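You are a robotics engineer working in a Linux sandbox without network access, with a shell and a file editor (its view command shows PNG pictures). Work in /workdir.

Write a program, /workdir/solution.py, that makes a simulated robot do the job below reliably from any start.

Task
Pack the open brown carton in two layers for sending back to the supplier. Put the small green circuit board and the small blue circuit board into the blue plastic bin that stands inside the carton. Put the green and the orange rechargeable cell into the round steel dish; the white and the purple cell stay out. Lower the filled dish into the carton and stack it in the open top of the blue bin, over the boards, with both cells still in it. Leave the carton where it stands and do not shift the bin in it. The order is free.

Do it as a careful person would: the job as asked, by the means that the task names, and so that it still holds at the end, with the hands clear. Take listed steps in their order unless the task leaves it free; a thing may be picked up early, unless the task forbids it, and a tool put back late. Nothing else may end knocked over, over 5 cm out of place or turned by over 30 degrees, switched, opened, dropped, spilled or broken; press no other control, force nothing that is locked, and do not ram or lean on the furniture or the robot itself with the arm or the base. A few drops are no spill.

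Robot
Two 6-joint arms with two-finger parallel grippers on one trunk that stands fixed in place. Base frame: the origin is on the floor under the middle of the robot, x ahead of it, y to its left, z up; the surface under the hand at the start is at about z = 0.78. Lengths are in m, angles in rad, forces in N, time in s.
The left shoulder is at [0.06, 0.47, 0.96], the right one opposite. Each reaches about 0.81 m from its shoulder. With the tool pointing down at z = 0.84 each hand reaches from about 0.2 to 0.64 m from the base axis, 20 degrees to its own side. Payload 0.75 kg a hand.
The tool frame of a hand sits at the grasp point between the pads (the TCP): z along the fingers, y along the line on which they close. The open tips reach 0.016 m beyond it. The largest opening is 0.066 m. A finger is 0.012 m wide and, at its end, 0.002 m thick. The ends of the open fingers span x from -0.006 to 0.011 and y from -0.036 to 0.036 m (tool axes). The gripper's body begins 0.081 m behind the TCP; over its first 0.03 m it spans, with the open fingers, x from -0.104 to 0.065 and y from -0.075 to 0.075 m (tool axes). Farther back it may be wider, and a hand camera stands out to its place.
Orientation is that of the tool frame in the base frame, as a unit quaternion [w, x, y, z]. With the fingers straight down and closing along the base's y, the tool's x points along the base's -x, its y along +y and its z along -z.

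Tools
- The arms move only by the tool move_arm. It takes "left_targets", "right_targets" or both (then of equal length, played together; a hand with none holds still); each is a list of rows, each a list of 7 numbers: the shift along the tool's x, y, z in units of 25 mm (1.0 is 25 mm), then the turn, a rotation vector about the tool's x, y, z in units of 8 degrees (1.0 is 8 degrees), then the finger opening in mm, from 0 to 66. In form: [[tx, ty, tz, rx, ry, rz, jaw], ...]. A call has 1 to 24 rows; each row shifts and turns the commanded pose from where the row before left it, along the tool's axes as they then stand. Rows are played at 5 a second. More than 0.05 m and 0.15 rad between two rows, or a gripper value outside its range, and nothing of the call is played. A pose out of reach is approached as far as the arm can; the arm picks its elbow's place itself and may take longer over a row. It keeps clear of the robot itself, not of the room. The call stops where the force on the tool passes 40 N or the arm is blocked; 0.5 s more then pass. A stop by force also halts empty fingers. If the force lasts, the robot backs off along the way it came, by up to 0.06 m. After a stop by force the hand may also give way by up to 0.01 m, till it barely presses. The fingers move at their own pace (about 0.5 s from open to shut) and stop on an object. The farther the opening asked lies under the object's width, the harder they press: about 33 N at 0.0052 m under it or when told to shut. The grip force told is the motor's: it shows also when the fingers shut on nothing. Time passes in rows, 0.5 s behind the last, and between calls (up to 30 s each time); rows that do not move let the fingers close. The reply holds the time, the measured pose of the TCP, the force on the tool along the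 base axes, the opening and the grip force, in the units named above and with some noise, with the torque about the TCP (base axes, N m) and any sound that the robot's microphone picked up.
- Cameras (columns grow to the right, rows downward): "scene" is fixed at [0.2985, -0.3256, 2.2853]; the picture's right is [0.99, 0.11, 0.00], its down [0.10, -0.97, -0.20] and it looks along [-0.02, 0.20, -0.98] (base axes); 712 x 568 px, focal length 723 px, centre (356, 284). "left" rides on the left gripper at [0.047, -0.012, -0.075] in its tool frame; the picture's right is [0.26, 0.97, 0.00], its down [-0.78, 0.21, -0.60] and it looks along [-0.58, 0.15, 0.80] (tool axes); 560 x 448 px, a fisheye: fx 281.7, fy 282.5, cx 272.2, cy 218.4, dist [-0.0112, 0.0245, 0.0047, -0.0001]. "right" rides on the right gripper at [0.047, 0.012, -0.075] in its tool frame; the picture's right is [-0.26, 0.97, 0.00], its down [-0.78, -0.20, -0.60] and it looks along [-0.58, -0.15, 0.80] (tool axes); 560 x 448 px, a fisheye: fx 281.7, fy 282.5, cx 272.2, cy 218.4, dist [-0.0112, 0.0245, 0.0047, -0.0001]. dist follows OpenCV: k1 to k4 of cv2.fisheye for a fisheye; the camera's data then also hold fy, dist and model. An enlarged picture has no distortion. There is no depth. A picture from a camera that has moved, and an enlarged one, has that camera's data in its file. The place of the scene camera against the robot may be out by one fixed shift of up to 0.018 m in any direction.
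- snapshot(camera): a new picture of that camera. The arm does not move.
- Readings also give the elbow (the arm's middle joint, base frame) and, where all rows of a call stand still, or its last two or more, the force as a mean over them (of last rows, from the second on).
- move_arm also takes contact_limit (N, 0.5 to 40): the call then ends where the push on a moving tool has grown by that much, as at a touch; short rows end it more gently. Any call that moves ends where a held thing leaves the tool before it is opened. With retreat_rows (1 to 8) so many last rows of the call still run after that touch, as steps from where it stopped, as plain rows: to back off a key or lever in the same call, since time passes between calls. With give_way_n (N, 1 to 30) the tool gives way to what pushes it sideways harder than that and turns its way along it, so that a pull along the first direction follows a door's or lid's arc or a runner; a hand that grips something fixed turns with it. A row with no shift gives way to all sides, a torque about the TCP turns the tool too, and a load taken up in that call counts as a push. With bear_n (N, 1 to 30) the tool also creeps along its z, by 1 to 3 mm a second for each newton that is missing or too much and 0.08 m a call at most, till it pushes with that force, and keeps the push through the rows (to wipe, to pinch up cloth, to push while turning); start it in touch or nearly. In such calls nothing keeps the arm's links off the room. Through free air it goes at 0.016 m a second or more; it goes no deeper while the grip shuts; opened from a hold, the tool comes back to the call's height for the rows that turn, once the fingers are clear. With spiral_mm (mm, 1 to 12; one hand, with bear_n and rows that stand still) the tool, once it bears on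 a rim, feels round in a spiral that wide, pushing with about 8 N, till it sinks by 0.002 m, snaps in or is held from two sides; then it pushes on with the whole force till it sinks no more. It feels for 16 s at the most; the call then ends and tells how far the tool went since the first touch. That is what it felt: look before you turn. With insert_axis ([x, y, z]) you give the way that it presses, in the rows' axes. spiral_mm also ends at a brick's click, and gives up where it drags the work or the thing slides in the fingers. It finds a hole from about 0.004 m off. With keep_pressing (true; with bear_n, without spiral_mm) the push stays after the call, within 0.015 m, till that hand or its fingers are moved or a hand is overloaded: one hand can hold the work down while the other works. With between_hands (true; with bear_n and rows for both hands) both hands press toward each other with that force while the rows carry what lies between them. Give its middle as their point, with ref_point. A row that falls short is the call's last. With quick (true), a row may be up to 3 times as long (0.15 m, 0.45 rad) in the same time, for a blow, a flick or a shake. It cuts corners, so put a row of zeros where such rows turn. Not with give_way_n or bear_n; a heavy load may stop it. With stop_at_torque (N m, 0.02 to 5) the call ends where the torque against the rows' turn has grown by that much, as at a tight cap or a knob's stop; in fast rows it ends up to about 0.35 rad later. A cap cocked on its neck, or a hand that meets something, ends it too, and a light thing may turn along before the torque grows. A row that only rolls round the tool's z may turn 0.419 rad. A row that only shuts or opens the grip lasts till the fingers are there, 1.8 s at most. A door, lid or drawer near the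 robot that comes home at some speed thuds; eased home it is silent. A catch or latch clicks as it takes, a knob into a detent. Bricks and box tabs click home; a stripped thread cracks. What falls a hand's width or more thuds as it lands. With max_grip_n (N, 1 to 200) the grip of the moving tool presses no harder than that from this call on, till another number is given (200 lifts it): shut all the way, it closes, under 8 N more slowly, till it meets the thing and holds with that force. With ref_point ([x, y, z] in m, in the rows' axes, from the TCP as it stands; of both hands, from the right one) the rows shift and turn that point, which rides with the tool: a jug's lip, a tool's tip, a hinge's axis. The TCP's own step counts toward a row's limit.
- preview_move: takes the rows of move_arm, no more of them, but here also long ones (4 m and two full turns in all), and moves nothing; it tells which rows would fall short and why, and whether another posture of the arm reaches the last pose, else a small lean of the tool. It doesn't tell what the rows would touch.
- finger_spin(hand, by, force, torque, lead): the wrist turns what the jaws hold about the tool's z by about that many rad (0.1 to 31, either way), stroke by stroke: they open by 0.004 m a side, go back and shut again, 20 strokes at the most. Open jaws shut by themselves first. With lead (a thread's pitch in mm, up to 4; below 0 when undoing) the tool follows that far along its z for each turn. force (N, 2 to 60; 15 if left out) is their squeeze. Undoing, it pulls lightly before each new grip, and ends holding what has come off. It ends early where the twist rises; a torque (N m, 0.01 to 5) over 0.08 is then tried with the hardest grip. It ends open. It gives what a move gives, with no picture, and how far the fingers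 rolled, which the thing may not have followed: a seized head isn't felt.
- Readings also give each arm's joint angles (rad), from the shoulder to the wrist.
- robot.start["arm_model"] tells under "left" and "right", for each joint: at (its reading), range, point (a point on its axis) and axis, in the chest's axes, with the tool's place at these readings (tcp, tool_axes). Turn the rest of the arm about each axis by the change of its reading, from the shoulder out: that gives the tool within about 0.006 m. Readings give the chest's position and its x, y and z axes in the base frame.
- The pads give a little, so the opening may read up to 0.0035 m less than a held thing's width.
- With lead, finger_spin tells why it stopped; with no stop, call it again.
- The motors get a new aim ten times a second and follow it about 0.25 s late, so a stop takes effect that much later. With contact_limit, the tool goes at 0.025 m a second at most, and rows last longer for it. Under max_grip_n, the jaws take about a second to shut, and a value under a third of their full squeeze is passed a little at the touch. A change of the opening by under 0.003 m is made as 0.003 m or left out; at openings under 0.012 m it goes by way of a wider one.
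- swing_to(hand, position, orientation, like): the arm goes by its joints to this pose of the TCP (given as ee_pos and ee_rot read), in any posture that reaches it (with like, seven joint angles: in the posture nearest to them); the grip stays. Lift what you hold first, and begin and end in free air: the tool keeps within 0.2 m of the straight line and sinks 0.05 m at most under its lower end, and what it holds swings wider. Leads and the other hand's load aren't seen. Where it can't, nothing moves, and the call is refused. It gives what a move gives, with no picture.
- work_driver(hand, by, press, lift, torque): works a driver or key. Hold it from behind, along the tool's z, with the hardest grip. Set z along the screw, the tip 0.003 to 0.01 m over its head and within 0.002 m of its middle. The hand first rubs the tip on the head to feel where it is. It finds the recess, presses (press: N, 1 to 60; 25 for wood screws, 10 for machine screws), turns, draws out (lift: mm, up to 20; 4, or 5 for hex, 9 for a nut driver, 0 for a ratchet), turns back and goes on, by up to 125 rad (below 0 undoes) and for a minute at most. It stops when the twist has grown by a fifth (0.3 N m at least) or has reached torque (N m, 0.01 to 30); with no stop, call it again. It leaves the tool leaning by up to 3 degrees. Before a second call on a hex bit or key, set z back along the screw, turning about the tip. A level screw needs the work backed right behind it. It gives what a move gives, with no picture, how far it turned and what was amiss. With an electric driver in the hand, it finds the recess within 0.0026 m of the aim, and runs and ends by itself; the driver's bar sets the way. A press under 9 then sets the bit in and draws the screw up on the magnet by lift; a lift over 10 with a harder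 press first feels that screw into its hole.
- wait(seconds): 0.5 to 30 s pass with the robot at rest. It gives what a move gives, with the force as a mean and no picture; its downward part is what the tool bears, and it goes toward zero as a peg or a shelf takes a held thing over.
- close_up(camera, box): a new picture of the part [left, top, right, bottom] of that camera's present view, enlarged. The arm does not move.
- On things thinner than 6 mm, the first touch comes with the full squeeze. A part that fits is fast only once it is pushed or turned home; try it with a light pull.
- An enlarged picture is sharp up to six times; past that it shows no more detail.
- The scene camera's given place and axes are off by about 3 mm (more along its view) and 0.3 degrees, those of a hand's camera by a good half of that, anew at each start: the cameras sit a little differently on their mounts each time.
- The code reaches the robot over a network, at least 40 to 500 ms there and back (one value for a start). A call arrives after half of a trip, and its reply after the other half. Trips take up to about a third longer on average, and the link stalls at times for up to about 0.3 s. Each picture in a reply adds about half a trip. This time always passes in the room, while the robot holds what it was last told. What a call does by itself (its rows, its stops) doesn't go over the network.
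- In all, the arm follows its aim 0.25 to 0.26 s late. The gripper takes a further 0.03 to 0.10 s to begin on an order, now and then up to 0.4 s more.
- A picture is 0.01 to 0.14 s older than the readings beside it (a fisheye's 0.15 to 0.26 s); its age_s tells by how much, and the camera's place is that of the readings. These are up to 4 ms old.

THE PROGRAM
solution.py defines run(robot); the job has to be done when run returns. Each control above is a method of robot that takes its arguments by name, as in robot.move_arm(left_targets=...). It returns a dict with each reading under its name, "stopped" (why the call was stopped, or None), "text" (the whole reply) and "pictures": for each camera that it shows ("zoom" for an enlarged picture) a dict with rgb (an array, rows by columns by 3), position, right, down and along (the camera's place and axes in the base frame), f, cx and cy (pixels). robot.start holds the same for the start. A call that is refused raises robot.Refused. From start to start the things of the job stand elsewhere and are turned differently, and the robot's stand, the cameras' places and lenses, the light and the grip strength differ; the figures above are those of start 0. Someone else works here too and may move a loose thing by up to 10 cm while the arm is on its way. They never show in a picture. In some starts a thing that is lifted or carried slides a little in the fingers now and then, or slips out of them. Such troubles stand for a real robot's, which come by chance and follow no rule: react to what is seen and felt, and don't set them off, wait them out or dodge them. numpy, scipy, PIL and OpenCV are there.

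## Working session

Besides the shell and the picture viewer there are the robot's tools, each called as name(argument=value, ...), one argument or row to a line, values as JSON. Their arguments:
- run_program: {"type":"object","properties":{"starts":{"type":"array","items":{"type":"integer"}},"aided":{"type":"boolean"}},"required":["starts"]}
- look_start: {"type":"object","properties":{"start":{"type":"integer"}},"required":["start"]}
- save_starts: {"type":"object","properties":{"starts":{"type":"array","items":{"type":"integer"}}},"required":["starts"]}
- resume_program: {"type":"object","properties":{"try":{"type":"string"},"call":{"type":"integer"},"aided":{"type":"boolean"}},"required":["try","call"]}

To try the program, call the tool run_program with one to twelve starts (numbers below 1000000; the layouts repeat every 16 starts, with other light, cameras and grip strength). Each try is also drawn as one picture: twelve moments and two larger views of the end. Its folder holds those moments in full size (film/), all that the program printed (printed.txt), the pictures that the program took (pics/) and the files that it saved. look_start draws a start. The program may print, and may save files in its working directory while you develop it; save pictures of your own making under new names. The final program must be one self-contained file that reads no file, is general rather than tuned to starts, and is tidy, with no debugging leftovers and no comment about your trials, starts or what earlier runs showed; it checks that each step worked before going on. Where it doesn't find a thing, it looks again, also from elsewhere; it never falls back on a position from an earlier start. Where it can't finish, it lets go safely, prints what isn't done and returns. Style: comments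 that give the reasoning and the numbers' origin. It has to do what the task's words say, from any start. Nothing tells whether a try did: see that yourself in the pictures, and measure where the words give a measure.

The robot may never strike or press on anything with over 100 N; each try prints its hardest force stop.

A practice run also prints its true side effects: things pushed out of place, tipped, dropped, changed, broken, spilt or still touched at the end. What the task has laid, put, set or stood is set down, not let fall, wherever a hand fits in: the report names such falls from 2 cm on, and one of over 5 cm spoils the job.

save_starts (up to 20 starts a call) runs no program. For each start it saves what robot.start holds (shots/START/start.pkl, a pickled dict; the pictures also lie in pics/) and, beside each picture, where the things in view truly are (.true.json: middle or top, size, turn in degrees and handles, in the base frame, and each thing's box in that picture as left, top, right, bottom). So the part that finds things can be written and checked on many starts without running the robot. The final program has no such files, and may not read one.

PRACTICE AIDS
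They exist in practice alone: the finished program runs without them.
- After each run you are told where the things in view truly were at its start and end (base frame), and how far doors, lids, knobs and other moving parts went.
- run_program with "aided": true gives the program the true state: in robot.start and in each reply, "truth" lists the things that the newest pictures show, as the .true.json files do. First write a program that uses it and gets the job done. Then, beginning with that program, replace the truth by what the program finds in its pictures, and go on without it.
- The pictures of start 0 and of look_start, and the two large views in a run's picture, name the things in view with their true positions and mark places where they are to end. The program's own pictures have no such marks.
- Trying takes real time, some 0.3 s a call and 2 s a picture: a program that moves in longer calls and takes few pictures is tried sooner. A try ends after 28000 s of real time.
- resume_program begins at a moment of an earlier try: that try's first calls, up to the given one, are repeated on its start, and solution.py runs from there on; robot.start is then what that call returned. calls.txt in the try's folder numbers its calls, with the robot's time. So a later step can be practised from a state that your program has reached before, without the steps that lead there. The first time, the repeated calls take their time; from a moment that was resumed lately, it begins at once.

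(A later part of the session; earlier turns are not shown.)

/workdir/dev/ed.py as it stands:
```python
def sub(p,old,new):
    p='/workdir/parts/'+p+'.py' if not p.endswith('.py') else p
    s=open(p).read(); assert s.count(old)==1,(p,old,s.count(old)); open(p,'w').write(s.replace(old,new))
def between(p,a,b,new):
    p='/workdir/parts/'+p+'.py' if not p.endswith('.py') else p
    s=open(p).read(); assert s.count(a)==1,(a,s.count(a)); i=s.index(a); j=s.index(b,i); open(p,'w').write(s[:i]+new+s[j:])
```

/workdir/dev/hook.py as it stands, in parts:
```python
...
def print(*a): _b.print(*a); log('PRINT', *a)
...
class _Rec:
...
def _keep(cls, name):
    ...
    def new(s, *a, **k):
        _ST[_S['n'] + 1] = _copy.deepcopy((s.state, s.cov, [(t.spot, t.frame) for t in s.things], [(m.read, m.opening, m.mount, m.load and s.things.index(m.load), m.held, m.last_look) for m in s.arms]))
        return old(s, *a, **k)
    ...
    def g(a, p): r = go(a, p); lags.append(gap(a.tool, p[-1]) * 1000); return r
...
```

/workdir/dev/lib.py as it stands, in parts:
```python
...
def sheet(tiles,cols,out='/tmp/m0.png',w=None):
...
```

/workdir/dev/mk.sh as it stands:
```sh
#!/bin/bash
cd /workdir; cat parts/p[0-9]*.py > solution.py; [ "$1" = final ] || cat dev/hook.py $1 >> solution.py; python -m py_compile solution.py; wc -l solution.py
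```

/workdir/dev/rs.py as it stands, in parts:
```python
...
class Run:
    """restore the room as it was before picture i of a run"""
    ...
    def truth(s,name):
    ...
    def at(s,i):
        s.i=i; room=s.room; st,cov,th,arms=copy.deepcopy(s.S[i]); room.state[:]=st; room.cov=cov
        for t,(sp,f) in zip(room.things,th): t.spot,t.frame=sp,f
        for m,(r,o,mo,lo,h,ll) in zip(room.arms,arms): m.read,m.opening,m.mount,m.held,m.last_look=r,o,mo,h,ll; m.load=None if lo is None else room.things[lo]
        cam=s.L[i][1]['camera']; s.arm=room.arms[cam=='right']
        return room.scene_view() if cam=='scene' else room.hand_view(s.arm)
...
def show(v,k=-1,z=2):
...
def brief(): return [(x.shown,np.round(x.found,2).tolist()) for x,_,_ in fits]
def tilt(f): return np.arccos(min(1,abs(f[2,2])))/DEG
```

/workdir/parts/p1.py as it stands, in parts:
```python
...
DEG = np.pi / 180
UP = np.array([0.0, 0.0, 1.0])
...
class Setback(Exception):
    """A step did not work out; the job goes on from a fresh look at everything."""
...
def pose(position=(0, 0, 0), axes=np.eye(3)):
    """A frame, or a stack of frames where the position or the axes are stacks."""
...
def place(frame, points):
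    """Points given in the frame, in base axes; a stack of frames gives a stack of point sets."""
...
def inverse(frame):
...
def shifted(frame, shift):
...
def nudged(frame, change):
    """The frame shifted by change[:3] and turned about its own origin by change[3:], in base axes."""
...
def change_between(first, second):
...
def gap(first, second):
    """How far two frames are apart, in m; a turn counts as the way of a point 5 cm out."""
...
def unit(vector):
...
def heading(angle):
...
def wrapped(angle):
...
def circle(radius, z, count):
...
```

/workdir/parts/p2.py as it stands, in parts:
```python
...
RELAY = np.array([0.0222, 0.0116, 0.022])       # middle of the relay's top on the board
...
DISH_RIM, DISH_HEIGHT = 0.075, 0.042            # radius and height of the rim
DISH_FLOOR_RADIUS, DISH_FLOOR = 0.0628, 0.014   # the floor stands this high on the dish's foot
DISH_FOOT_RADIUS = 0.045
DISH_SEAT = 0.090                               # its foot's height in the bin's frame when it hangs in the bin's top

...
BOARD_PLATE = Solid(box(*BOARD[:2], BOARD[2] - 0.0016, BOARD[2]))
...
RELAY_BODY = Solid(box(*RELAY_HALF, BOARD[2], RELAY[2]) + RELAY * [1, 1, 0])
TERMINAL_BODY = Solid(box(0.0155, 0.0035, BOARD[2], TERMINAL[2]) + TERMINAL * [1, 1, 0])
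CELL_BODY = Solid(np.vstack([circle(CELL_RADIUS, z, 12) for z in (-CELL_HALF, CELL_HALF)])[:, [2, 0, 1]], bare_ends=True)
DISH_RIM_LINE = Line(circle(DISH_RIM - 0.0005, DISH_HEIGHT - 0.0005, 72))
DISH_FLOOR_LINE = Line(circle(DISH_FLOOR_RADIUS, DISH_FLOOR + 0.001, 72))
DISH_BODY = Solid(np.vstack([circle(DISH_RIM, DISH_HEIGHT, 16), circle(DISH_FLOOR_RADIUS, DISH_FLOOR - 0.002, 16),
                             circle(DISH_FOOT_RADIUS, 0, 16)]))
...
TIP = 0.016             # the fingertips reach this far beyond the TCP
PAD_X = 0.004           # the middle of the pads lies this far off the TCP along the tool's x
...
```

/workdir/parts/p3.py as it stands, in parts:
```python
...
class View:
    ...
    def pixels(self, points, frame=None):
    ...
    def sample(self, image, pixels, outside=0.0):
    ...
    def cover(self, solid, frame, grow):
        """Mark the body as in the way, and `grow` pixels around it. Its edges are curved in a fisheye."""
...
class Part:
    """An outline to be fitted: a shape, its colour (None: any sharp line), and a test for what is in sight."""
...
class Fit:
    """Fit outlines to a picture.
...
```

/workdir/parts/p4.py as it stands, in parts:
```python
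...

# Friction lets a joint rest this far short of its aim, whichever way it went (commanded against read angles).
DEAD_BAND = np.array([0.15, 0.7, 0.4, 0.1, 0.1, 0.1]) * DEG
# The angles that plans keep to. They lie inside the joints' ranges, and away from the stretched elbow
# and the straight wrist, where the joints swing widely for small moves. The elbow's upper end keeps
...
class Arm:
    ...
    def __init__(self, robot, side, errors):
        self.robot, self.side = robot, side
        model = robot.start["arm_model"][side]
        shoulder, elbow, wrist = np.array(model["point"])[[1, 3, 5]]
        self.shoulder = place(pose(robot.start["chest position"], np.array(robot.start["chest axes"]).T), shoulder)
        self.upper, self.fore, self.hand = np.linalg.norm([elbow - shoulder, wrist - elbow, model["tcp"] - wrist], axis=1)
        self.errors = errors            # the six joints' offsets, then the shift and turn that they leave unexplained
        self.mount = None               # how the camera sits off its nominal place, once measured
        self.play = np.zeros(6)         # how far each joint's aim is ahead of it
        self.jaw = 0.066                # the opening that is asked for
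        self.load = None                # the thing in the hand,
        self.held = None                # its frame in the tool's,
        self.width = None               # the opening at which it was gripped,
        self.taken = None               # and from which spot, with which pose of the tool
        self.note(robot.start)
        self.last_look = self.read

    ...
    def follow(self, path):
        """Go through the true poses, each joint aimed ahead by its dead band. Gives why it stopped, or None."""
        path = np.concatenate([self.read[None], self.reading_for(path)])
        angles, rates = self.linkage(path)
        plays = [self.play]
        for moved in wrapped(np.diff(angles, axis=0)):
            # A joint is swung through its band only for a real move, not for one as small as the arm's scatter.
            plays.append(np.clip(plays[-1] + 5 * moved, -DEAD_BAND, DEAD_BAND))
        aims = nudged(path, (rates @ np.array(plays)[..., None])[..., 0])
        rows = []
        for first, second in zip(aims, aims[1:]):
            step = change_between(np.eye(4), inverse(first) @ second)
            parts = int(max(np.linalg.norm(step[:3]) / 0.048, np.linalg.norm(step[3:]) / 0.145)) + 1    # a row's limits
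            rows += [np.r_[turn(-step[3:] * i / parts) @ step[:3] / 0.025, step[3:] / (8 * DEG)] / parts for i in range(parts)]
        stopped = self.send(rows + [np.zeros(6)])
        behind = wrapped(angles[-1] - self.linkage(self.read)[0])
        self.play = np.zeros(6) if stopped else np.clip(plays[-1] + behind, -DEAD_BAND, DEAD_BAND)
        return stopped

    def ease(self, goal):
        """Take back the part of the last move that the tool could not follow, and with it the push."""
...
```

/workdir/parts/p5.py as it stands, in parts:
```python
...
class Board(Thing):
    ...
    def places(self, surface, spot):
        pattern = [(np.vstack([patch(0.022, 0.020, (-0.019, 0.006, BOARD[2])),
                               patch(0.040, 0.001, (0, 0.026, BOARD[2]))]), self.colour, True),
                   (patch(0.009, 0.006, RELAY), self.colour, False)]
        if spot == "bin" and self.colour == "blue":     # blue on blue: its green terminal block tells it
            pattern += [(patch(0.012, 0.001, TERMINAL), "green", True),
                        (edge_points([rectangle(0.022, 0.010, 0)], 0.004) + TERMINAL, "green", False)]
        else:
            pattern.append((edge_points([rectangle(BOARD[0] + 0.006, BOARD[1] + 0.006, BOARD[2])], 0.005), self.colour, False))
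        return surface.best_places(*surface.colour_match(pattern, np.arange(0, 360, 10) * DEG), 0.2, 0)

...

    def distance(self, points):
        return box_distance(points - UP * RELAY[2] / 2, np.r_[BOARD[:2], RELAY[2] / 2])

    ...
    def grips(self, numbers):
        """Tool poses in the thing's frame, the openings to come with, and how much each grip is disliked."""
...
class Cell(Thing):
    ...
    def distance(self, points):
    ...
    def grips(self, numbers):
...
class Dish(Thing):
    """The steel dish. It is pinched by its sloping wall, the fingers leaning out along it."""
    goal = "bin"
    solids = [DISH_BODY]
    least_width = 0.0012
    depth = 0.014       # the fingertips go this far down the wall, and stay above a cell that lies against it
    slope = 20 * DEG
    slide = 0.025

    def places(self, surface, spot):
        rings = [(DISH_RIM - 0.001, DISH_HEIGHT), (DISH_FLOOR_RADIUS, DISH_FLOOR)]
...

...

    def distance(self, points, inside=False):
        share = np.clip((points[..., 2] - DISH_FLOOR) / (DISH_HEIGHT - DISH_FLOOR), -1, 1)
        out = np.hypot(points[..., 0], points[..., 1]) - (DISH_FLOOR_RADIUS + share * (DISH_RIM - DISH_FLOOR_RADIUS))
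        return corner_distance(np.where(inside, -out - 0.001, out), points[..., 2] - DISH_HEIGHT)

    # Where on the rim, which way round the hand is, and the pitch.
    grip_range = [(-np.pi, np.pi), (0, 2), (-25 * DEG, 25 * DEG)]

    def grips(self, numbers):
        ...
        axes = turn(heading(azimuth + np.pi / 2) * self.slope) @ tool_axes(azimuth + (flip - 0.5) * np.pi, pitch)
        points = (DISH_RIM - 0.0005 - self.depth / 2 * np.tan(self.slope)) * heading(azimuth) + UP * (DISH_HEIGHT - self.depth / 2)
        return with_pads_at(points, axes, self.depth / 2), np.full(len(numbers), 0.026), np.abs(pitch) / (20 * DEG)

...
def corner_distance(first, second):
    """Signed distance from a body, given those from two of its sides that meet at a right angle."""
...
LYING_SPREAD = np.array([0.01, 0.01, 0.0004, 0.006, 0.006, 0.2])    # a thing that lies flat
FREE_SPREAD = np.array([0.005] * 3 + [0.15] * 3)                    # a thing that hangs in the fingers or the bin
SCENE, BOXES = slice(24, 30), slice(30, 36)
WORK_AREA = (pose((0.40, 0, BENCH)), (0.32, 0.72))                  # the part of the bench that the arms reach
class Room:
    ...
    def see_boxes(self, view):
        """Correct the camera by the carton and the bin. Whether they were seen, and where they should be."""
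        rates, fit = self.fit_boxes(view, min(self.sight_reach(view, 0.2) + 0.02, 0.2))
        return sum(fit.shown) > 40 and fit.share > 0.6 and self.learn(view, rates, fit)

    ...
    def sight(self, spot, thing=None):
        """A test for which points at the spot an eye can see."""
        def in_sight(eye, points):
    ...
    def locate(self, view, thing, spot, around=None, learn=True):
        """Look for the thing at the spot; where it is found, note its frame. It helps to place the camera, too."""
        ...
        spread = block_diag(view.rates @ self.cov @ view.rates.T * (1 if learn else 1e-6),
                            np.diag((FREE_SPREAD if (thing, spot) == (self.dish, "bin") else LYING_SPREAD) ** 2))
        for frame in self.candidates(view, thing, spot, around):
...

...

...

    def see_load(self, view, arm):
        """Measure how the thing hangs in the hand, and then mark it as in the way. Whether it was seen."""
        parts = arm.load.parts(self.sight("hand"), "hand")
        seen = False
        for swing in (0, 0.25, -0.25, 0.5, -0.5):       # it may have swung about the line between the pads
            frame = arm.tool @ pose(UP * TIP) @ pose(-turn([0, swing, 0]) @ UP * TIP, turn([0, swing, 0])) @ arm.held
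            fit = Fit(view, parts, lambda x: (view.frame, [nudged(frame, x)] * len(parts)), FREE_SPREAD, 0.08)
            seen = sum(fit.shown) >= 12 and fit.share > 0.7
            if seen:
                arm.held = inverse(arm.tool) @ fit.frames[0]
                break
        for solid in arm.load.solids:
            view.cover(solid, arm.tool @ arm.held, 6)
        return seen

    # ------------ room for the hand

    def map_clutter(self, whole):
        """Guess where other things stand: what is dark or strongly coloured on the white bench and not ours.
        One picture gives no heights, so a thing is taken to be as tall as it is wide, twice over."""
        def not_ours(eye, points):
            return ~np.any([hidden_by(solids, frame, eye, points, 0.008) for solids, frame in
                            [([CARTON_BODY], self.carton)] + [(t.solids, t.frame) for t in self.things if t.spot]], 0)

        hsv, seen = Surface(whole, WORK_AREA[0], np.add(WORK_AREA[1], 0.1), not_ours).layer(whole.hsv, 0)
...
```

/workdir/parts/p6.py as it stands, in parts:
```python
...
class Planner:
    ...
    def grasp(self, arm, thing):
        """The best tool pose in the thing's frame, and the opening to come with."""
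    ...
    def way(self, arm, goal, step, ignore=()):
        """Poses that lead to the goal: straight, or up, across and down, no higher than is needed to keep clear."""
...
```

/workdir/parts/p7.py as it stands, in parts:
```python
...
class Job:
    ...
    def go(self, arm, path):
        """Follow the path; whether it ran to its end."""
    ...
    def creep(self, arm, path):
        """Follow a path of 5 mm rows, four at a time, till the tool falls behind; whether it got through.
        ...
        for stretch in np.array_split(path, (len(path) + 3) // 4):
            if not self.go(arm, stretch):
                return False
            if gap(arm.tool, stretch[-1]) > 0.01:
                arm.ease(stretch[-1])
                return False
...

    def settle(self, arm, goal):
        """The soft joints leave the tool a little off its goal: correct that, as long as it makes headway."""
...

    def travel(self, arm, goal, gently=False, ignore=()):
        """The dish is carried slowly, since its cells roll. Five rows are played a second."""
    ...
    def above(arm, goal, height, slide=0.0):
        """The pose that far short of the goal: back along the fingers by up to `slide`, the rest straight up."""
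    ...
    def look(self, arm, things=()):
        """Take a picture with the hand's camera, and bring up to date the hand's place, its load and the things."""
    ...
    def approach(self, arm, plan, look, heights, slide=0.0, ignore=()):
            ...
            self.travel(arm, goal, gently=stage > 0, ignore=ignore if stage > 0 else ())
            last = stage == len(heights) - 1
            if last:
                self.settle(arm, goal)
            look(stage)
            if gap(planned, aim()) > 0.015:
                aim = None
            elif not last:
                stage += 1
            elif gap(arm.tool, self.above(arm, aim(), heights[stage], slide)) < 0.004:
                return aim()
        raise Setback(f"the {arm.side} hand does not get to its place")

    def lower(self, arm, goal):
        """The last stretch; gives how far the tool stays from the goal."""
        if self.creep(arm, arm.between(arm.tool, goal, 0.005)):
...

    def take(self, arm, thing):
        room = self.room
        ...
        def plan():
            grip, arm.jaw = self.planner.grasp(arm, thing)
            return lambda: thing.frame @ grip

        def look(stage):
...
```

View /tmp/m0.png

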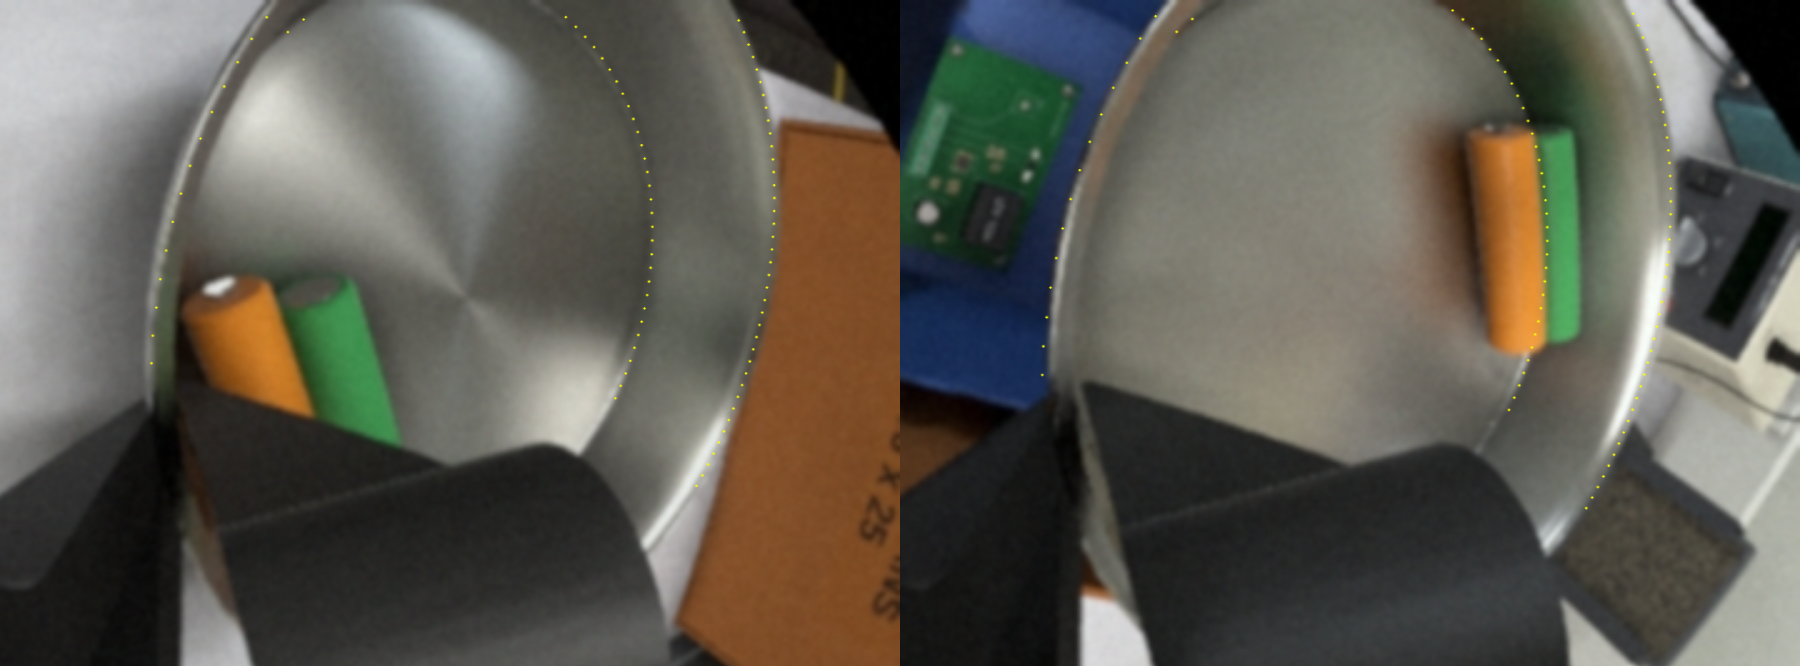

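```bash
cd /workdir; python - <<'E'
exec(open('dev/ed.py').read())
between('p5','    def see_load(self','    # ------------ room for the hand','''    def see_load(self, view, arm):
        """Measure how the thing hangs in the hand, and then mark it as in the way. Whether it was seen."""
        parts = arm.load.parts(self.sight("hand"), "hand")
        tool, pads = arm.tool, pose((PAD_X, 0, TIP - 0.005))
        gripped = inverse(pads) @ inverse(arm.grip)
        last = change_between(np.eye(4), inverse(pads) @ arm.held @ inverse(gripped))

        def build(x):
            return view.frame, [tool @ pads @ nudged(np.eye(4), x) @ gripped] * len(parts)

        fits = []
        for slide, swing in ((0, 0), (0, 0.2), (0, -0.2), (0.008, 0), (-0.008, 0), (0, 0.4), (0, -0.4)):
            fits.append(Fit(view, parts, build, HELD_SPREAD, 0.06, last + [slide, 0, 0, 0, swing, 0]))
            if fits[-1].share > 0.8:
                break
        fit = max(fits, key=lambda fit: fit.share)
        seen = sum(fit.shown) >= 12 and fit.share > 0.55
        if seen:
            arm.held = inverse(tool) @ fit.frames[0]
        for solid in arm.load.solids:
            view.cover(solid, tool @ arm.held, 6)
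        return seen

''')
sub('p5','''FREE_SPREAD = np.array([0.005] * 3 + [0.15] * 3)                    # a thing that hangs in the fingers or the bin
''','''HANGING_SPREAD = np.array([0.005] * 3 + [0.15] * 3)                 # the dish in the bin's top
HELD_SPREAD = np.array([0.004, 0.0007, 0.002, 0.07, 0.2, 0.05])     # in tool axes: the pads let a thing slide and swing
''')
sub('p5','np.diag((FREE_SPREAD if','np.diag((HANGING_SPREAD if')
sub('p5','sum(fit.shown) > 40 and fit.share > 0.6','sum(fit.shown) > 20 and fit.share > 0.6')
between('p5','''        if spot == "bin" and self.colour == "blue":
            return [Part(RELAY''','''    def distance(self, points):
        return box_distance''','''        if self.colour == "green" or spot == "bench":
            return [Part(BOARD_PLATE, self.colour, uncovered)]
        # Against the blue bin, and with glare on it, the blue board has only plain edges and its terminal block.
        return [Part(TERMINAL_BODY, "green", lambda eye, points, frame: in_sight(eye, points)),
                Part(BOARD_PLATE, None, uncovered) if spot == "hand" else
                Part(RELAY_BODY, None, lambda eye, points, frame: in_sight(eye, points))]

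''')
sub('p4','''        self.held = None                # its frame in the tool's,
''','''        self.grip = None                # the tool's pose in its frame as planned,
        self.held = None                # its frame in the tool's as last seen,
''')
sub('p7','''            grip, arm.jaw = self.planner.grasp(arm, thing)
            return lambda: thing.frame @ grip
''','''            arm.grip, arm.jaw = self.planner.grasp(arm, thing)
            return lambda: thing.frame @ arm.grip
''')
# motion
between('p4','# Friction lets a joint','# The angles that plans','''# Friction lets a joint rest short of its aim, whichever way it went. From commanded against read angles:
# this much, and at shoulder and elbow more for each metre that the wrist is out, as their load grows.
DEAD_BAND = np.array([0.15, 0.35, 0.2, 0.1, 0.1, 0.1]) * DEG
DEAD_BAND_GROWTH = np.array([0, 1.8, 0.6, 0, 0, 0]) * DEG
''')
sub('p4','''        plays = [self.play]
        for moved in wrapped(np.diff(angles, axis=0)):
''','''        out = np.linalg.norm((path[:, :3, 3] - self.hand * path[:, :3, 2] - self.shoulder)[:, :2], axis=1)
        bands, plays = DEAD_BAND + out[:, None] * DEAD_BAND_GROWTH, [self.play]
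        for moved, band in zip(wrapped(np.diff(angles, axis=0)), bands[1:]):
''')
sub('p4','5 * moved, -DEAD_BAND, DEAD_BAND))','5 * moved, -band, band))')
sub('p4','+ behind, -DEAD_BAND, DEAD_BAND)','+ behind, -bands[-1], bands[-1])')
sub('p7','''            if not self.go(arm, stretch):
                return False
            if gap(arm.tool, stretch[-1]) > 0.01:
''','''            ahead = unit(stretch[-1, :3, 3] - arm.tool[:3, 3])
            if not self.go(arm, stretch):
                return False
            if (stretch[-1, :3, 3] - arm.tool[:3, 3]) @ ahead > 0.012:
''')
between('p7','    def settle(self','    def travel(self','')
between('p7','''            last = stage == len(heights) - 1
''','''        raise Setback(f"the {arm.side} hand does not get to its place")''','''            look(stage)
            if gap(planned, aim()) > 0.015:
                aim = None
            elif stage < len(heights) - 1:
                stage += 1
            elif np.linalg.norm(change_between(arm.tool, self.above(arm, aim(), heights[stage], slide))[:2]) < 0.005:
                return aim()
''')
between('p7','''        """The last stretch; gives''','''    def take(self''','''        """The last stretch, and corrections while they make headway; gives how far the tool stays from the goal.
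        A tool that is too low is left so: it hangs free, and the shoulder's friction would spoil so short a way up."""
        free = self.creep(arm, arm.between(arm.tool, goal, 0.005))
        for _ in range(3 if free else 0):
            goal = shifted(goal, UP * min(arm.tool[2, 3] - goal[2, 3], 0))
            high = arm.tool[2, 3] - goal[2, 3]
            if gap(arm.tool, goal) < 0.0025 or not self.go(arm, goal[None]):
                break
            if arm.tool[2, 3] - goal[2, 3] > max(0.8 * high, 0.002):     # it stands on something
                arm.ease(goal)
                break
        return gap(arm.tool, goal)

''')
sub('dev/hook.py','m.held, m.last_look)','m.held, m.last_look, m.grip)')
sub('dev/rs.py','(r,o,mo,lo,h,ll) in','(r,o,mo,lo,h,ll,*g) in')
sub('dev/rs.py','m.load=None if','m.grip=g[0] if g else None; m.load=None if')
E
cat > dev/t5.py <<'E'
exec(open('/workdir/dev/rs.py').read())
R=Run('013'); T=[]
for i in (125-1,128,135,143,189,196,200,317,320,328,42,90,247):
    if i not in R.S: continue
    v=R.at(i); arm=R.arm; th=arm.load
    if th is R.room.dish:
        p=inverse(R.S[317][3][1][4])[:3,3]; opts=th.grips(np.array([[np.arctan2(p[1],p[0]),f,0] for f in (0,1)]))[0]; g0=inverse(R.S[317][3][1][4])
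    else: opts=th.grips(np.array([[s,0,0] for s in range(4)],float))[0]; g0=inverse(arm.held)
    arm.grip=min(opts,key=lambda o:gap(o,g0))
    fits.clear(); ok=R.room.see_load(v,arm); f=arm.tool@arm.held; t=R.truth(th.name); print(i,ok,brief(),place(f,UP*{'d':.021,'b':.011,'c':0}[th.name.split()[-1][0]])*1000,'%.1f'%tilt(f),t['centre'],t['tilt'],max(fits,key=lambda f:f[0].share)[0].x*[1e3,1e3,1e3,57,57,57])
    if i in (135,143,320): T.append(show(v,np.argmax([f[0].share for f in fits]),z=2)[:520,300:1000])
sheet(T,3,w=600)
E
python dev/t5.py
```

```text
124 True [([39, 64], [0.74, 1.0])] [316.8 250.7 815.4] 0.9 [0.325, 0.252, 0.815] 1 [ 0.3  0.2  0.2  0.6  1.3 -0.1]
128 True [([39, 63], [0.85, 0.81])] [ 380.7   10.7 1015.1] 11.0 [0.392, 0.011, 1.015] 10 [-0.2 -0.1  0.5 -0.   1.5 -0.6]
135 True [([40, 64], [0.85, 0.95])] [379.3  12.1 898.2] 12.3 [0.391, 0.013, 0.898] 12 [-0.1  0.   0.4 -0.   1.8 -0.3]
143 True [([39, 64], [0.69, 0.8]), ([39, 64], [0.69, 0.8]), ([39, 64], [0.69, 0.8]), ([42, 72], [0.12, 0.35]), ([39, 58], [0.33, 0.62]), ([39, 64], [0.69, 0.81]), ([38, 71], [0.66, 0.42])] [379.6  12.9 832.8] 14.0 [0.391, 0.014, 0.833] 13 [-0.   0.   0.5  0.4  2.2  0. ]
189 True [([40, 65], [0.88, 0.72]), ([40, 65], [0.88, 0.72]), ([40, 65], [0.88, 0.72]), ([41, 70], [0.2, 0.73]), ([40, 59], [0.22, 0.49]), ([40, 65], [0.88, 0.72]), ([40, 65], [0.88, 0.75])] [ 374.2    9.  1017.1] 11.7 [0.386, 0.01, 1.017] 11 [-0.2 -0.2 -0.9 -0.5  1.5 -0.7]
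196 True [([40, 64], [0.88, 0.94])] [373.5  14.  893.5] 13.6 [0.385, 0.015, 0.894] 14 [-0.2 -0.2 -0.9 -0.3  1.9 -0.3]
200 True [([40, 65], [0.7, 0.86]), ([40, 65], [0.7, 0.86]), ([40, 65], [0.7, 0.86]), ([47, 81], [0.23, 0.27]), ([40, 59], [0.22, 0.53]), ([40, 65], [0.7, 0.86]), ([37, 59], [0.65, 0.41])] [373.5  12.3 833.8] 14.0 [0.385, 0.014, 0.835] 14 [ 0.2 -0.2 -0.8 -0.   1.6 -0. ]
317 True [([54, 36], [0.5, 0.72]), ([53, 36], [0.45, 0.75]), ([54, 36], [0.48, 0.72]), ([54, 36], [0.5, 0.72]), ([53, 36], [0.43, 0.75]), ([45, 35], [0.38, 0.34]), ([55, 49], [0.53, 0.24])] [ 271.4 -312.6  828.3] 1.6 [0.276, -0.317, 0.829] 2 [-2.1 -0.2 -0.4  1.3 -0.5  1.4]
320 False [([55, 37], [0.36, 0.65]), ([51, 36], [0.29, 0.67]), ([55, 38], [0.36, 0.66]), ([55, 38], [0.4, 0.63]), ([55, 38], [0.36, 0.68]), ([46, 34], [0.24, 0.29]), ([74, 58], [0.43, 0.16])] [ 332.6   -4.  1003. ] 6.6 [0.342, -0.002, 0.997] 5 [-0.5 -0.1 -0.7  1.9 -1.5  0.5]
328 True [([55, 37], [0.42, 0.65]), ([55, 37], [0.42, 0.65]), ([55, 37], [0.38, 0.65]), ([54, 43], [0.46, 0.67]), ([55, 37], [0.38, 0.65]), ([46, 38], [0.37, 0.37]), ([73, 58], [0.3, 0.17])] [333.4   2.5 990.5] 9.5 [0.343, -0.003, 0.991] 5 [ 1.5 -0.1 -0.7  1.9 -3.  -0.8]
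42 True [([66], [1.0])] [ 286.   -14.8 1004.6] 12.3 [0.298, -0.015, 1.005] 13 [ 1.1 -0.3 -1.1 -1.1  0.6 -0.2]
90 True [([65], [1.0])] [288.4 -17.7 904.9] 13.1 [0.299, -0.017, 0.905] 14 [ 0.2 -0.1 -0.8 -1.4  0.2 -0.2]
247 True [([31], [0.87])] [ 428.2 -320.4  812.8] 0.5 [0.43, -0.323, 0.812] 1 [-0.3 -0.3 -0.7  0.  -0.7 -0.5]
```

View /tmp/m0.png

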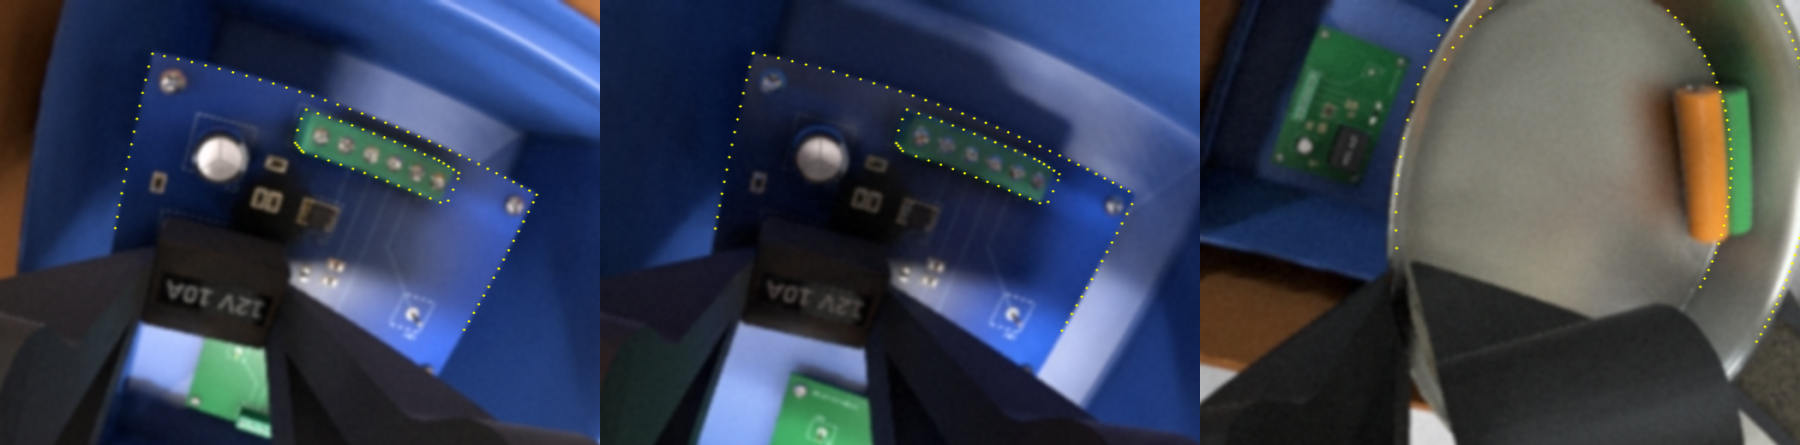

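```bash
cd /workdir; grep "locate dish" runs/013_start0/log.txt | awk '{print $2,$5,$6,$7,$8,$9,$10,$11}' | tr -d '#' | awk '$1>225 && $1<316' | cut -c1-70 | head -20; cat > dev/t6.py <<'E'
exec(open('/workdir/dev/rs.py').read())
R=Run('013'); T=[]
for i in map(int,sys.argv[1:]):
    v=R.at(i); room=R.room; hand=v.dist is not None
    if hand: room.see_boxes(v)
    room.locate(v,room.dish,'bench',room.dish.frame[:3,3],learn=hand); f=room.dish.frame; print(i,v.frame[:3,3]*1000,brief()[-1],fits[-1][0].x[:3]*1000)
    az=np.arange(0,360,.6)*DEG; 
    out=[]
    for z,rr in ((.0415,np.arange(.069,.081,.0001)),(.015,np.arange(.057,.069,.0001))):
        P=rr[:,None,None]*heading(az)[None]+z*UP; im=np.clip(v.sample(v.rgb,v.pixels(place(f,P))),0,255).astype('u1').copy()
        for k in range(0,120,10): im[k,:8 if k!=60 else 30]=(255,0,0)
        im[55 if z>.03 else 58,::8]=(255,255,0); out.append(im)
    T.append(np.vstack(out+[np.zeros((6,600,3),'u1')]))
sheet(T,3)
E
python dev/t6.py 304 308 310 297 253 249
```

```text
229 bench True ['324:0.91'] [ 265.5 -313.9 780.1]
249 bench True ['113:0.82'] [ 267.2 -313.4 780.
253 bench True ['141:0.84'] [ 268. -312.9 780.
259 bench True ['131:0.88'] [ 267.7 -313.1 780.
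262 bench True ['325:0.90'] [ 265.6 -314. 780.1]
281 bench True ['99:0.88'] [ 267.3 -313.1 780.
287 bench True ['122:0.73'] [ 268.2 -312.2 780.1]
295 bench True ['125:0.86'] [ 268.3 -312.7 780.
298 bench True ['324:0.92'] [ 266.2 -314. 780.1]
304 bench True ['110:0.89'] [ 268.6 -308.6 780.
308 bench True ['111:0.79'] [ 267.7 -310.8 780.1]
310 bench True ['112:0.84'] [ 268.5 -311.1 780.
304 [ 245.7 -426.8  982.4] ([53, 57], [0.92, 0.86]) [ 0.2 -0.1  0.2]
308 [ 249.9 -413.7  926.1] ([58, 53], [0.84, 0.74]) [ 0.1 -0.  -0.9]
310 [ 244.7 -415.5  926.9] ([58, 54], [0.88, 0.8]) [ 0.   0.1 -0.1]
297 [ 305.8 -324.4 2298.5] ([33, 27], [0.94, 1.0]) [-0. -0. -0.]
253 [ 227.7 -330.4  912.6] ([72, 69], [0.86, 0.77]) [ 0.2 -0.  -0.4]
249 [ 224.  -330.2  970.4] ([63, 62], [0.87, 0.69]) [ 0.   0.1 -0.2]
```

```bash
cd /workdir; python dev/t6.py 304 308 310 298 253 259 >/dev/null
```

```text
(no output)
```

View /tmp/m0.png

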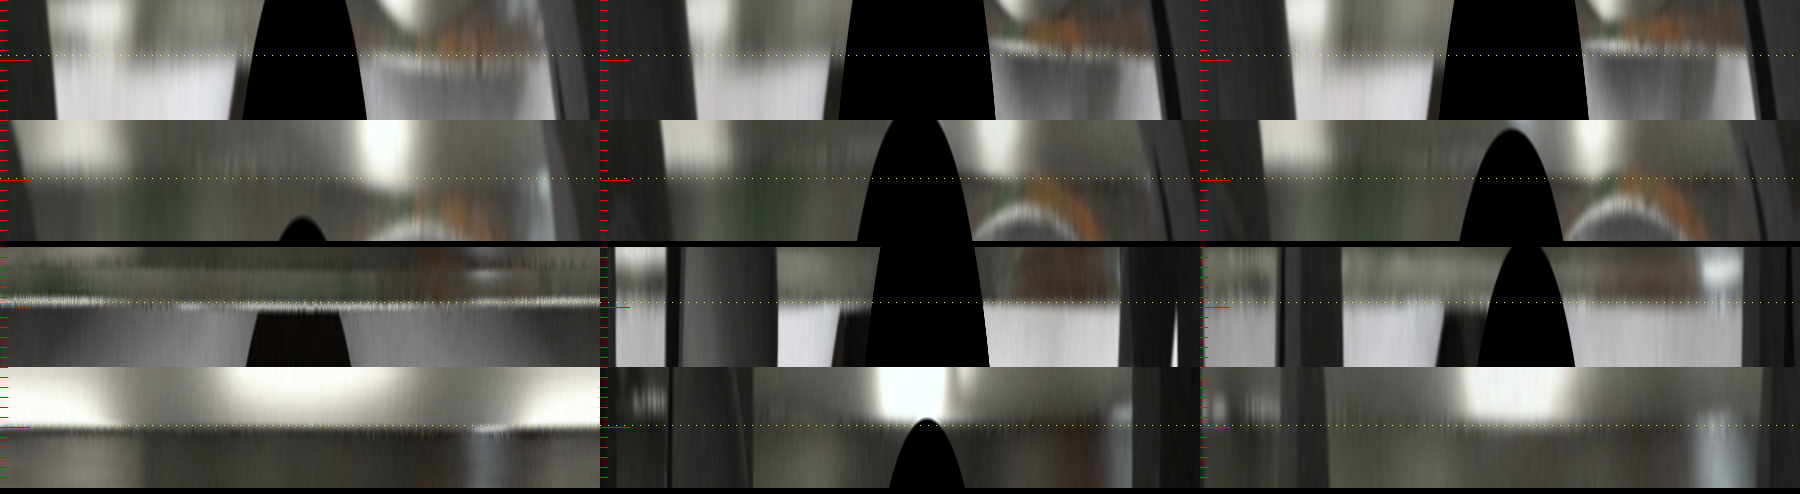

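```bash
cd /workdir; python - <<'E'
exec(open('dev/ed.py').read())
sub('p2','''DISH_FOOT_RADIUS = 0.045
''','''DISH_WALL = 0.0036                              # thickness of its wall
DISH_FOOT_RADIUS = 0.045
''')
sub('p2','circle(DISH_RIM - 0.0005, DISH_HEIGHT - 0.0005, 72)','circle(DISH_RIM, DISH_HEIGHT - 0.0005, 72)')
sub('p2','circle(DISH_FLOOR_RADIUS, DISH_FLOOR + 0.001, 72)','circle(DISH_FLOOR_RADIUS, DISH_FLOOR, 72)')
sub('p2','circle(DISH_FLOOR_RADIUS, DISH_FLOOR - 0.002, 16)','circle(DISH_FLOOR_RADIUS + DISH_WALL, DISH_FLOOR - 0.002, 16)')
between('p5','        out = np.hypot(points[..., 0], points[..., 1]) - (DISH_FLOOR_RADIUS','    # Where on the rim','''        out = np.hypot(points[..., 0], points[..., 1]) - DISH_FLOOR_RADIUS - share * (DISH_RIM - DISH_WALL - DISH_FLOOR_RADIUS)
        return corner_distance(np.where(inside, -out, out - DISH_WALL), points[..., 2] - DISH_HEIGHT)

''')
sub('p5','(DISH_RIM - 0.0005 - self.depth / 2','(DISH_RIM - DISH_WALL / 2 - self.depth / 2')
sub('p5','slope = 20 * DEG','slope = 18 * DEG')
E
sed -i 's/for i in (125-1.*:/for i in (317,320,328,331,346,349,364,367):/; s/in (135,143,320)/in (317,320,328)/' dev/t5.py; python dev/t5.py
```

```text
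317 True [([54, 36], [0.72, 0.64]), ([53, 35], [0.75, 0.66]), ([53, 36], [0.75, 0.64]), ([55, 35], [0.62, 0.77]), ([54, 36], [0.72, 0.61]), ([54, 34], [0.74, 0.71]), ([53, 35], [0.75, 0.69])] [ 274.3 -313.   829.6] 4.0 [0.276, -0.317, 0.829] 2 [-5.2  0.2 -1.5  3.2  2.2  2.6]
320 True [([54, 37], [0.83, 0.73]), ([54, 36], [0.81, 0.72]), ([54, 37], [0.81, 0.7]), ([54, 42], [0.52, 0.64]), ([54, 37], [0.81, 0.73]), ([48, 33], [0.56, 0.42]), ([71, 57], [0.44, 0.16])] [334.2  -0.9 999.1] 6.0 [0.342, -0.002, 0.997] 5 [-1.9 -0.5 -1.8  3.3  0.1  1.8]
328 True [([55, 37], [0.82, 0.7]), ([54, 37], [0.81, 0.7]), ([54, 37], [0.81, 0.7]), ([56, 43], [0.55, 0.65]), ([55, 37], [0.82, 0.7]), ([47, 38], [0.49, 0.29]), ([72, 57], [0.43, 0.14])] [335.5  -1.7 992.8] 6.1 [0.343, -0.003, 0.991] 5 [-2.2 -0.5 -1.7  3.   0.2  1.9]Traceback (most recent call last):
  File "/workdir/dev/t5.py", line 8, in <module>
    else: opts=th.grips(np.array([[s,0,0] for s in range(4)],float))[0]; g0=inverse(arm.held)
               ^^^^^^^^
AttributeError: 'NoneType' object has no attribute 'grips'
```

View /tmp/m0.png

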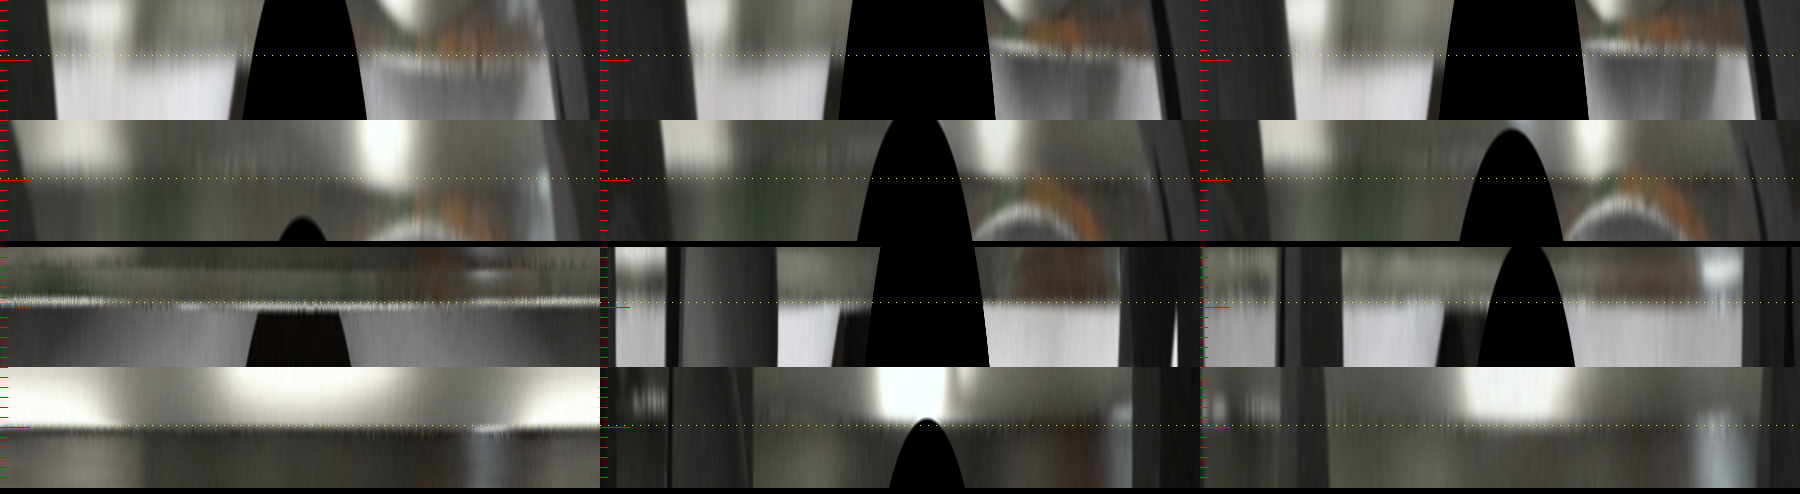

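```bash
cd /workdir; sed -i 's/slope = 18 \* DEG/slope = 21 * DEG/' parts/p5.py; dev/mk.sh
```

```text
1548 solution.py
```

run_program(
  starts=[0,13],
  aided=true,
)

```text
start 0: the program ran to its end; ended at 340 s after 273 calls; force stops 0; side effects: none; picture: runs/014_start0/film.png
truly, at the start (base frame, m): green relay board middle [0.314, 0.347, 0.791], turned -4.0 degrees; repair bin middle [0.34, -0.001, 0.846], turned -86.0 degrees; burnt blue relay board middle [0.329, 0.251, 0.791], turned -24.0 degrees; green rechargeable cell middle [0.43, -0.322, 0.787], turned 18.0 degrees; screw dish top [0.271, -0.313, 0.794], turned -88.0 degrees; orange rechargeable cell middle [0.44, -0.437, 0.787], turned 31.0 degrees; steel parts dish middle [0.271, -0.313, 0.801], turned -88.0 degrees; open carton middle [0.34, 0.0, 0.87], turned -3.0 degrees; large blue capacitor middle [0.53, 0.17, 0.822], turned -90.0 degrees; power transistor middle [0.506, 0.02, 0.782], turned -90.0 degrees; yellow capacitor discharger middle [0.541, 0.085, 0.788], turned -90.0 degrees; white rechargeable cell middle [0.58, -0.29, 0.787], turned -90.0 degrees; flux brush middle [0.495, -0.453, 0.784], turned -90.0 degrees; power transistor middle [0.536, 0.02, 0.782], turned -90.0 degrees; purple rechargeable cell middle [0.58, -0.33, 0.787], turned -90.0 degrees; power transistor middle [0.566, 0.02, 0.782], turned -90.0 degrees
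truly, at the end (base frame, m): green relay board middle [0.389, 0.015, 0.799], turned 95.0 degrees; repair bin middle [0.34, -0.001, 0.846], turned -86.0 degrees; burnt blue relay board middle [0.288, -0.016, 0.799], turned -88.0 degrees; green rechargeable cell middle [0.363, 0.03, 0.89], turned -122.0 degrees; screw dish top [0.345, -0.003, 0.886], turned -152.0 degrees; orange rechargeable cell middle [0.373, 0.041, 0.89], turned -125.0 degrees; steel parts dish middle [0.346, -0.003, 0.893], turned -152.0 degrees; red probe lead middle [0.337, 0.684, 0.787]; black probe lead middle [0.36, 0.711, 0.79]; flux brush middle [0.495, -0.453, 0.784], turned -90.0 degrees; soldering iron stand middle [0.575, 0.49, 0.808], turned -90.0 degrees; red test probe middle [0.569, 0.695, 0.785], turned -90.0 degrees; soldering iron middle [0.586, 0.49, 0.823], turned -90.0 degrees; long-nose pliers middle [0.324, 0.891, 0.786], turned -90.0 degrees; black test probe middle [0.569, 0.725, 0.785], turned -90.0 degrees
truly, parts that move: multimeter dial turns from 0 (shut) to 120 (open) degrees: 0 at the start, 0 to 0 on the way, 0 at the end; test fan rotor turns from 0 (shut) to 360 (open) degrees: 0 at the start, 0 to 0 on the way, 0 at the end; multimeter light button slides from 0 (shut) to 2 (open) mm: -0 at the start, -0 to -0 on the way, -0 at the end; preheater dial turns from 0 (shut) to 140 (open) degrees: 0 at the start, 0 to 0 on the way, 0 at the end; charger spring contact slides from 0 (shut) to 4 (open) mm: -0 at the start, -0 to -0 on the way, -0 at the end; pliers handle turns from 0 (shut) to 28 (open) degrees: -0 at the start, -0 to -0 on the way, -0 at the end
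Setback: the right hand has no room or reach to take the orange cell
Setback: the orange cell is not to be seen
Setback: the right hand has no room or reach to take the orange cell
Not done: the orange cell is not in its place in the dish.

start 13: the program ran to its end; ended at 463 s after 278 calls; force stops 2, the hardest at 44 N; side effects: none; picture: runs/014_start13/film.png
truly, at the start (base frame, m): green relay board middle [0.264, 0.406, 0.791], turned -95.0 degrees; repair bin middle [0.34, 0.099, 0.846], turned -86.0 degrees; burnt blue relay board middle [0.408, 0.402, 0.791], turned -112.0 degrees; green rechargeable cell middle [0.428, -0.039, 0.787], turned -95.0 degrees; screw dish top [0.328, -0.231, 0.794], turned 89.0 degrees; orange rechargeable cell middle [0.455, -0.253, 0.787], turned -110.0 degrees; steel parts dish middle [0.328, -0.231, 0.801], turned 89.0 degrees; open carton middle [0.34, 0.1, 0.87], turned -3.0 degrees; large blue capacitor middle [0.53, 0.27, 0.822], turned -90.0 degrees; power transistor middle [0.506, 0.12, 0.782], turned -90.0 degrees; yellow capacitor discharger middle [0.541, 0.185, 0.788], turned -90.0 degrees; power transistor middle [0.536, 0.12, 0.782], turned -90.0 degrees; power transistor middle [0.566, 0.12, 0.782], turned -90.0 degrees; fresh carbon filter cassette middle [0.55, 0.03, 0.787], turned -90.0 degrees
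truly, at the end (base frame, m): green relay board middle [0.391, 0.116, 0.799], turned 96.0 degrees; repair bin middle [0.34, 0.098, 0.846], turned -86.0 degrees; burnt blue relay board middle [0.295, 0.084, 0.799], turned -86.0 degrees; green rechargeable cell middle [0.383, 0.1, 0.896], turned 7.0 degrees; screw dish top [0.346, 0.097, 0.889], turned 47.0 degrees; orange rechargeable cell middle [0.397, 0.1, 0.895], turned -179.0 degrees; steel parts dish middle [0.346, 0.098, 0.896], turned 47.0 degrees; red probe lead middle [0.337, 0.784, 0.787]; black probe lead middle [0.36, 0.811, 0.79]; soldering iron stand middle [0.575, 0.59, 0.808], turned -90.0 degrees; flux brush middle [0.495, -0.353, 0.784], turned -90.0 degrees
truly, parts that move: test fan rotor turns from 0 (shut) to 360 (open) degrees: 0 at the start, 0 to 0 on the way, 0 at the end; preheater dial turns from 0 (shut) to 140 (open) degrees: 0 at the start, 0 to 0 on the way, 0 at the end
Setback: the green board is not where it was
Setback: the fingers do not get down to the orange cell
Setback: the fingers do not get down to the orange cell
```

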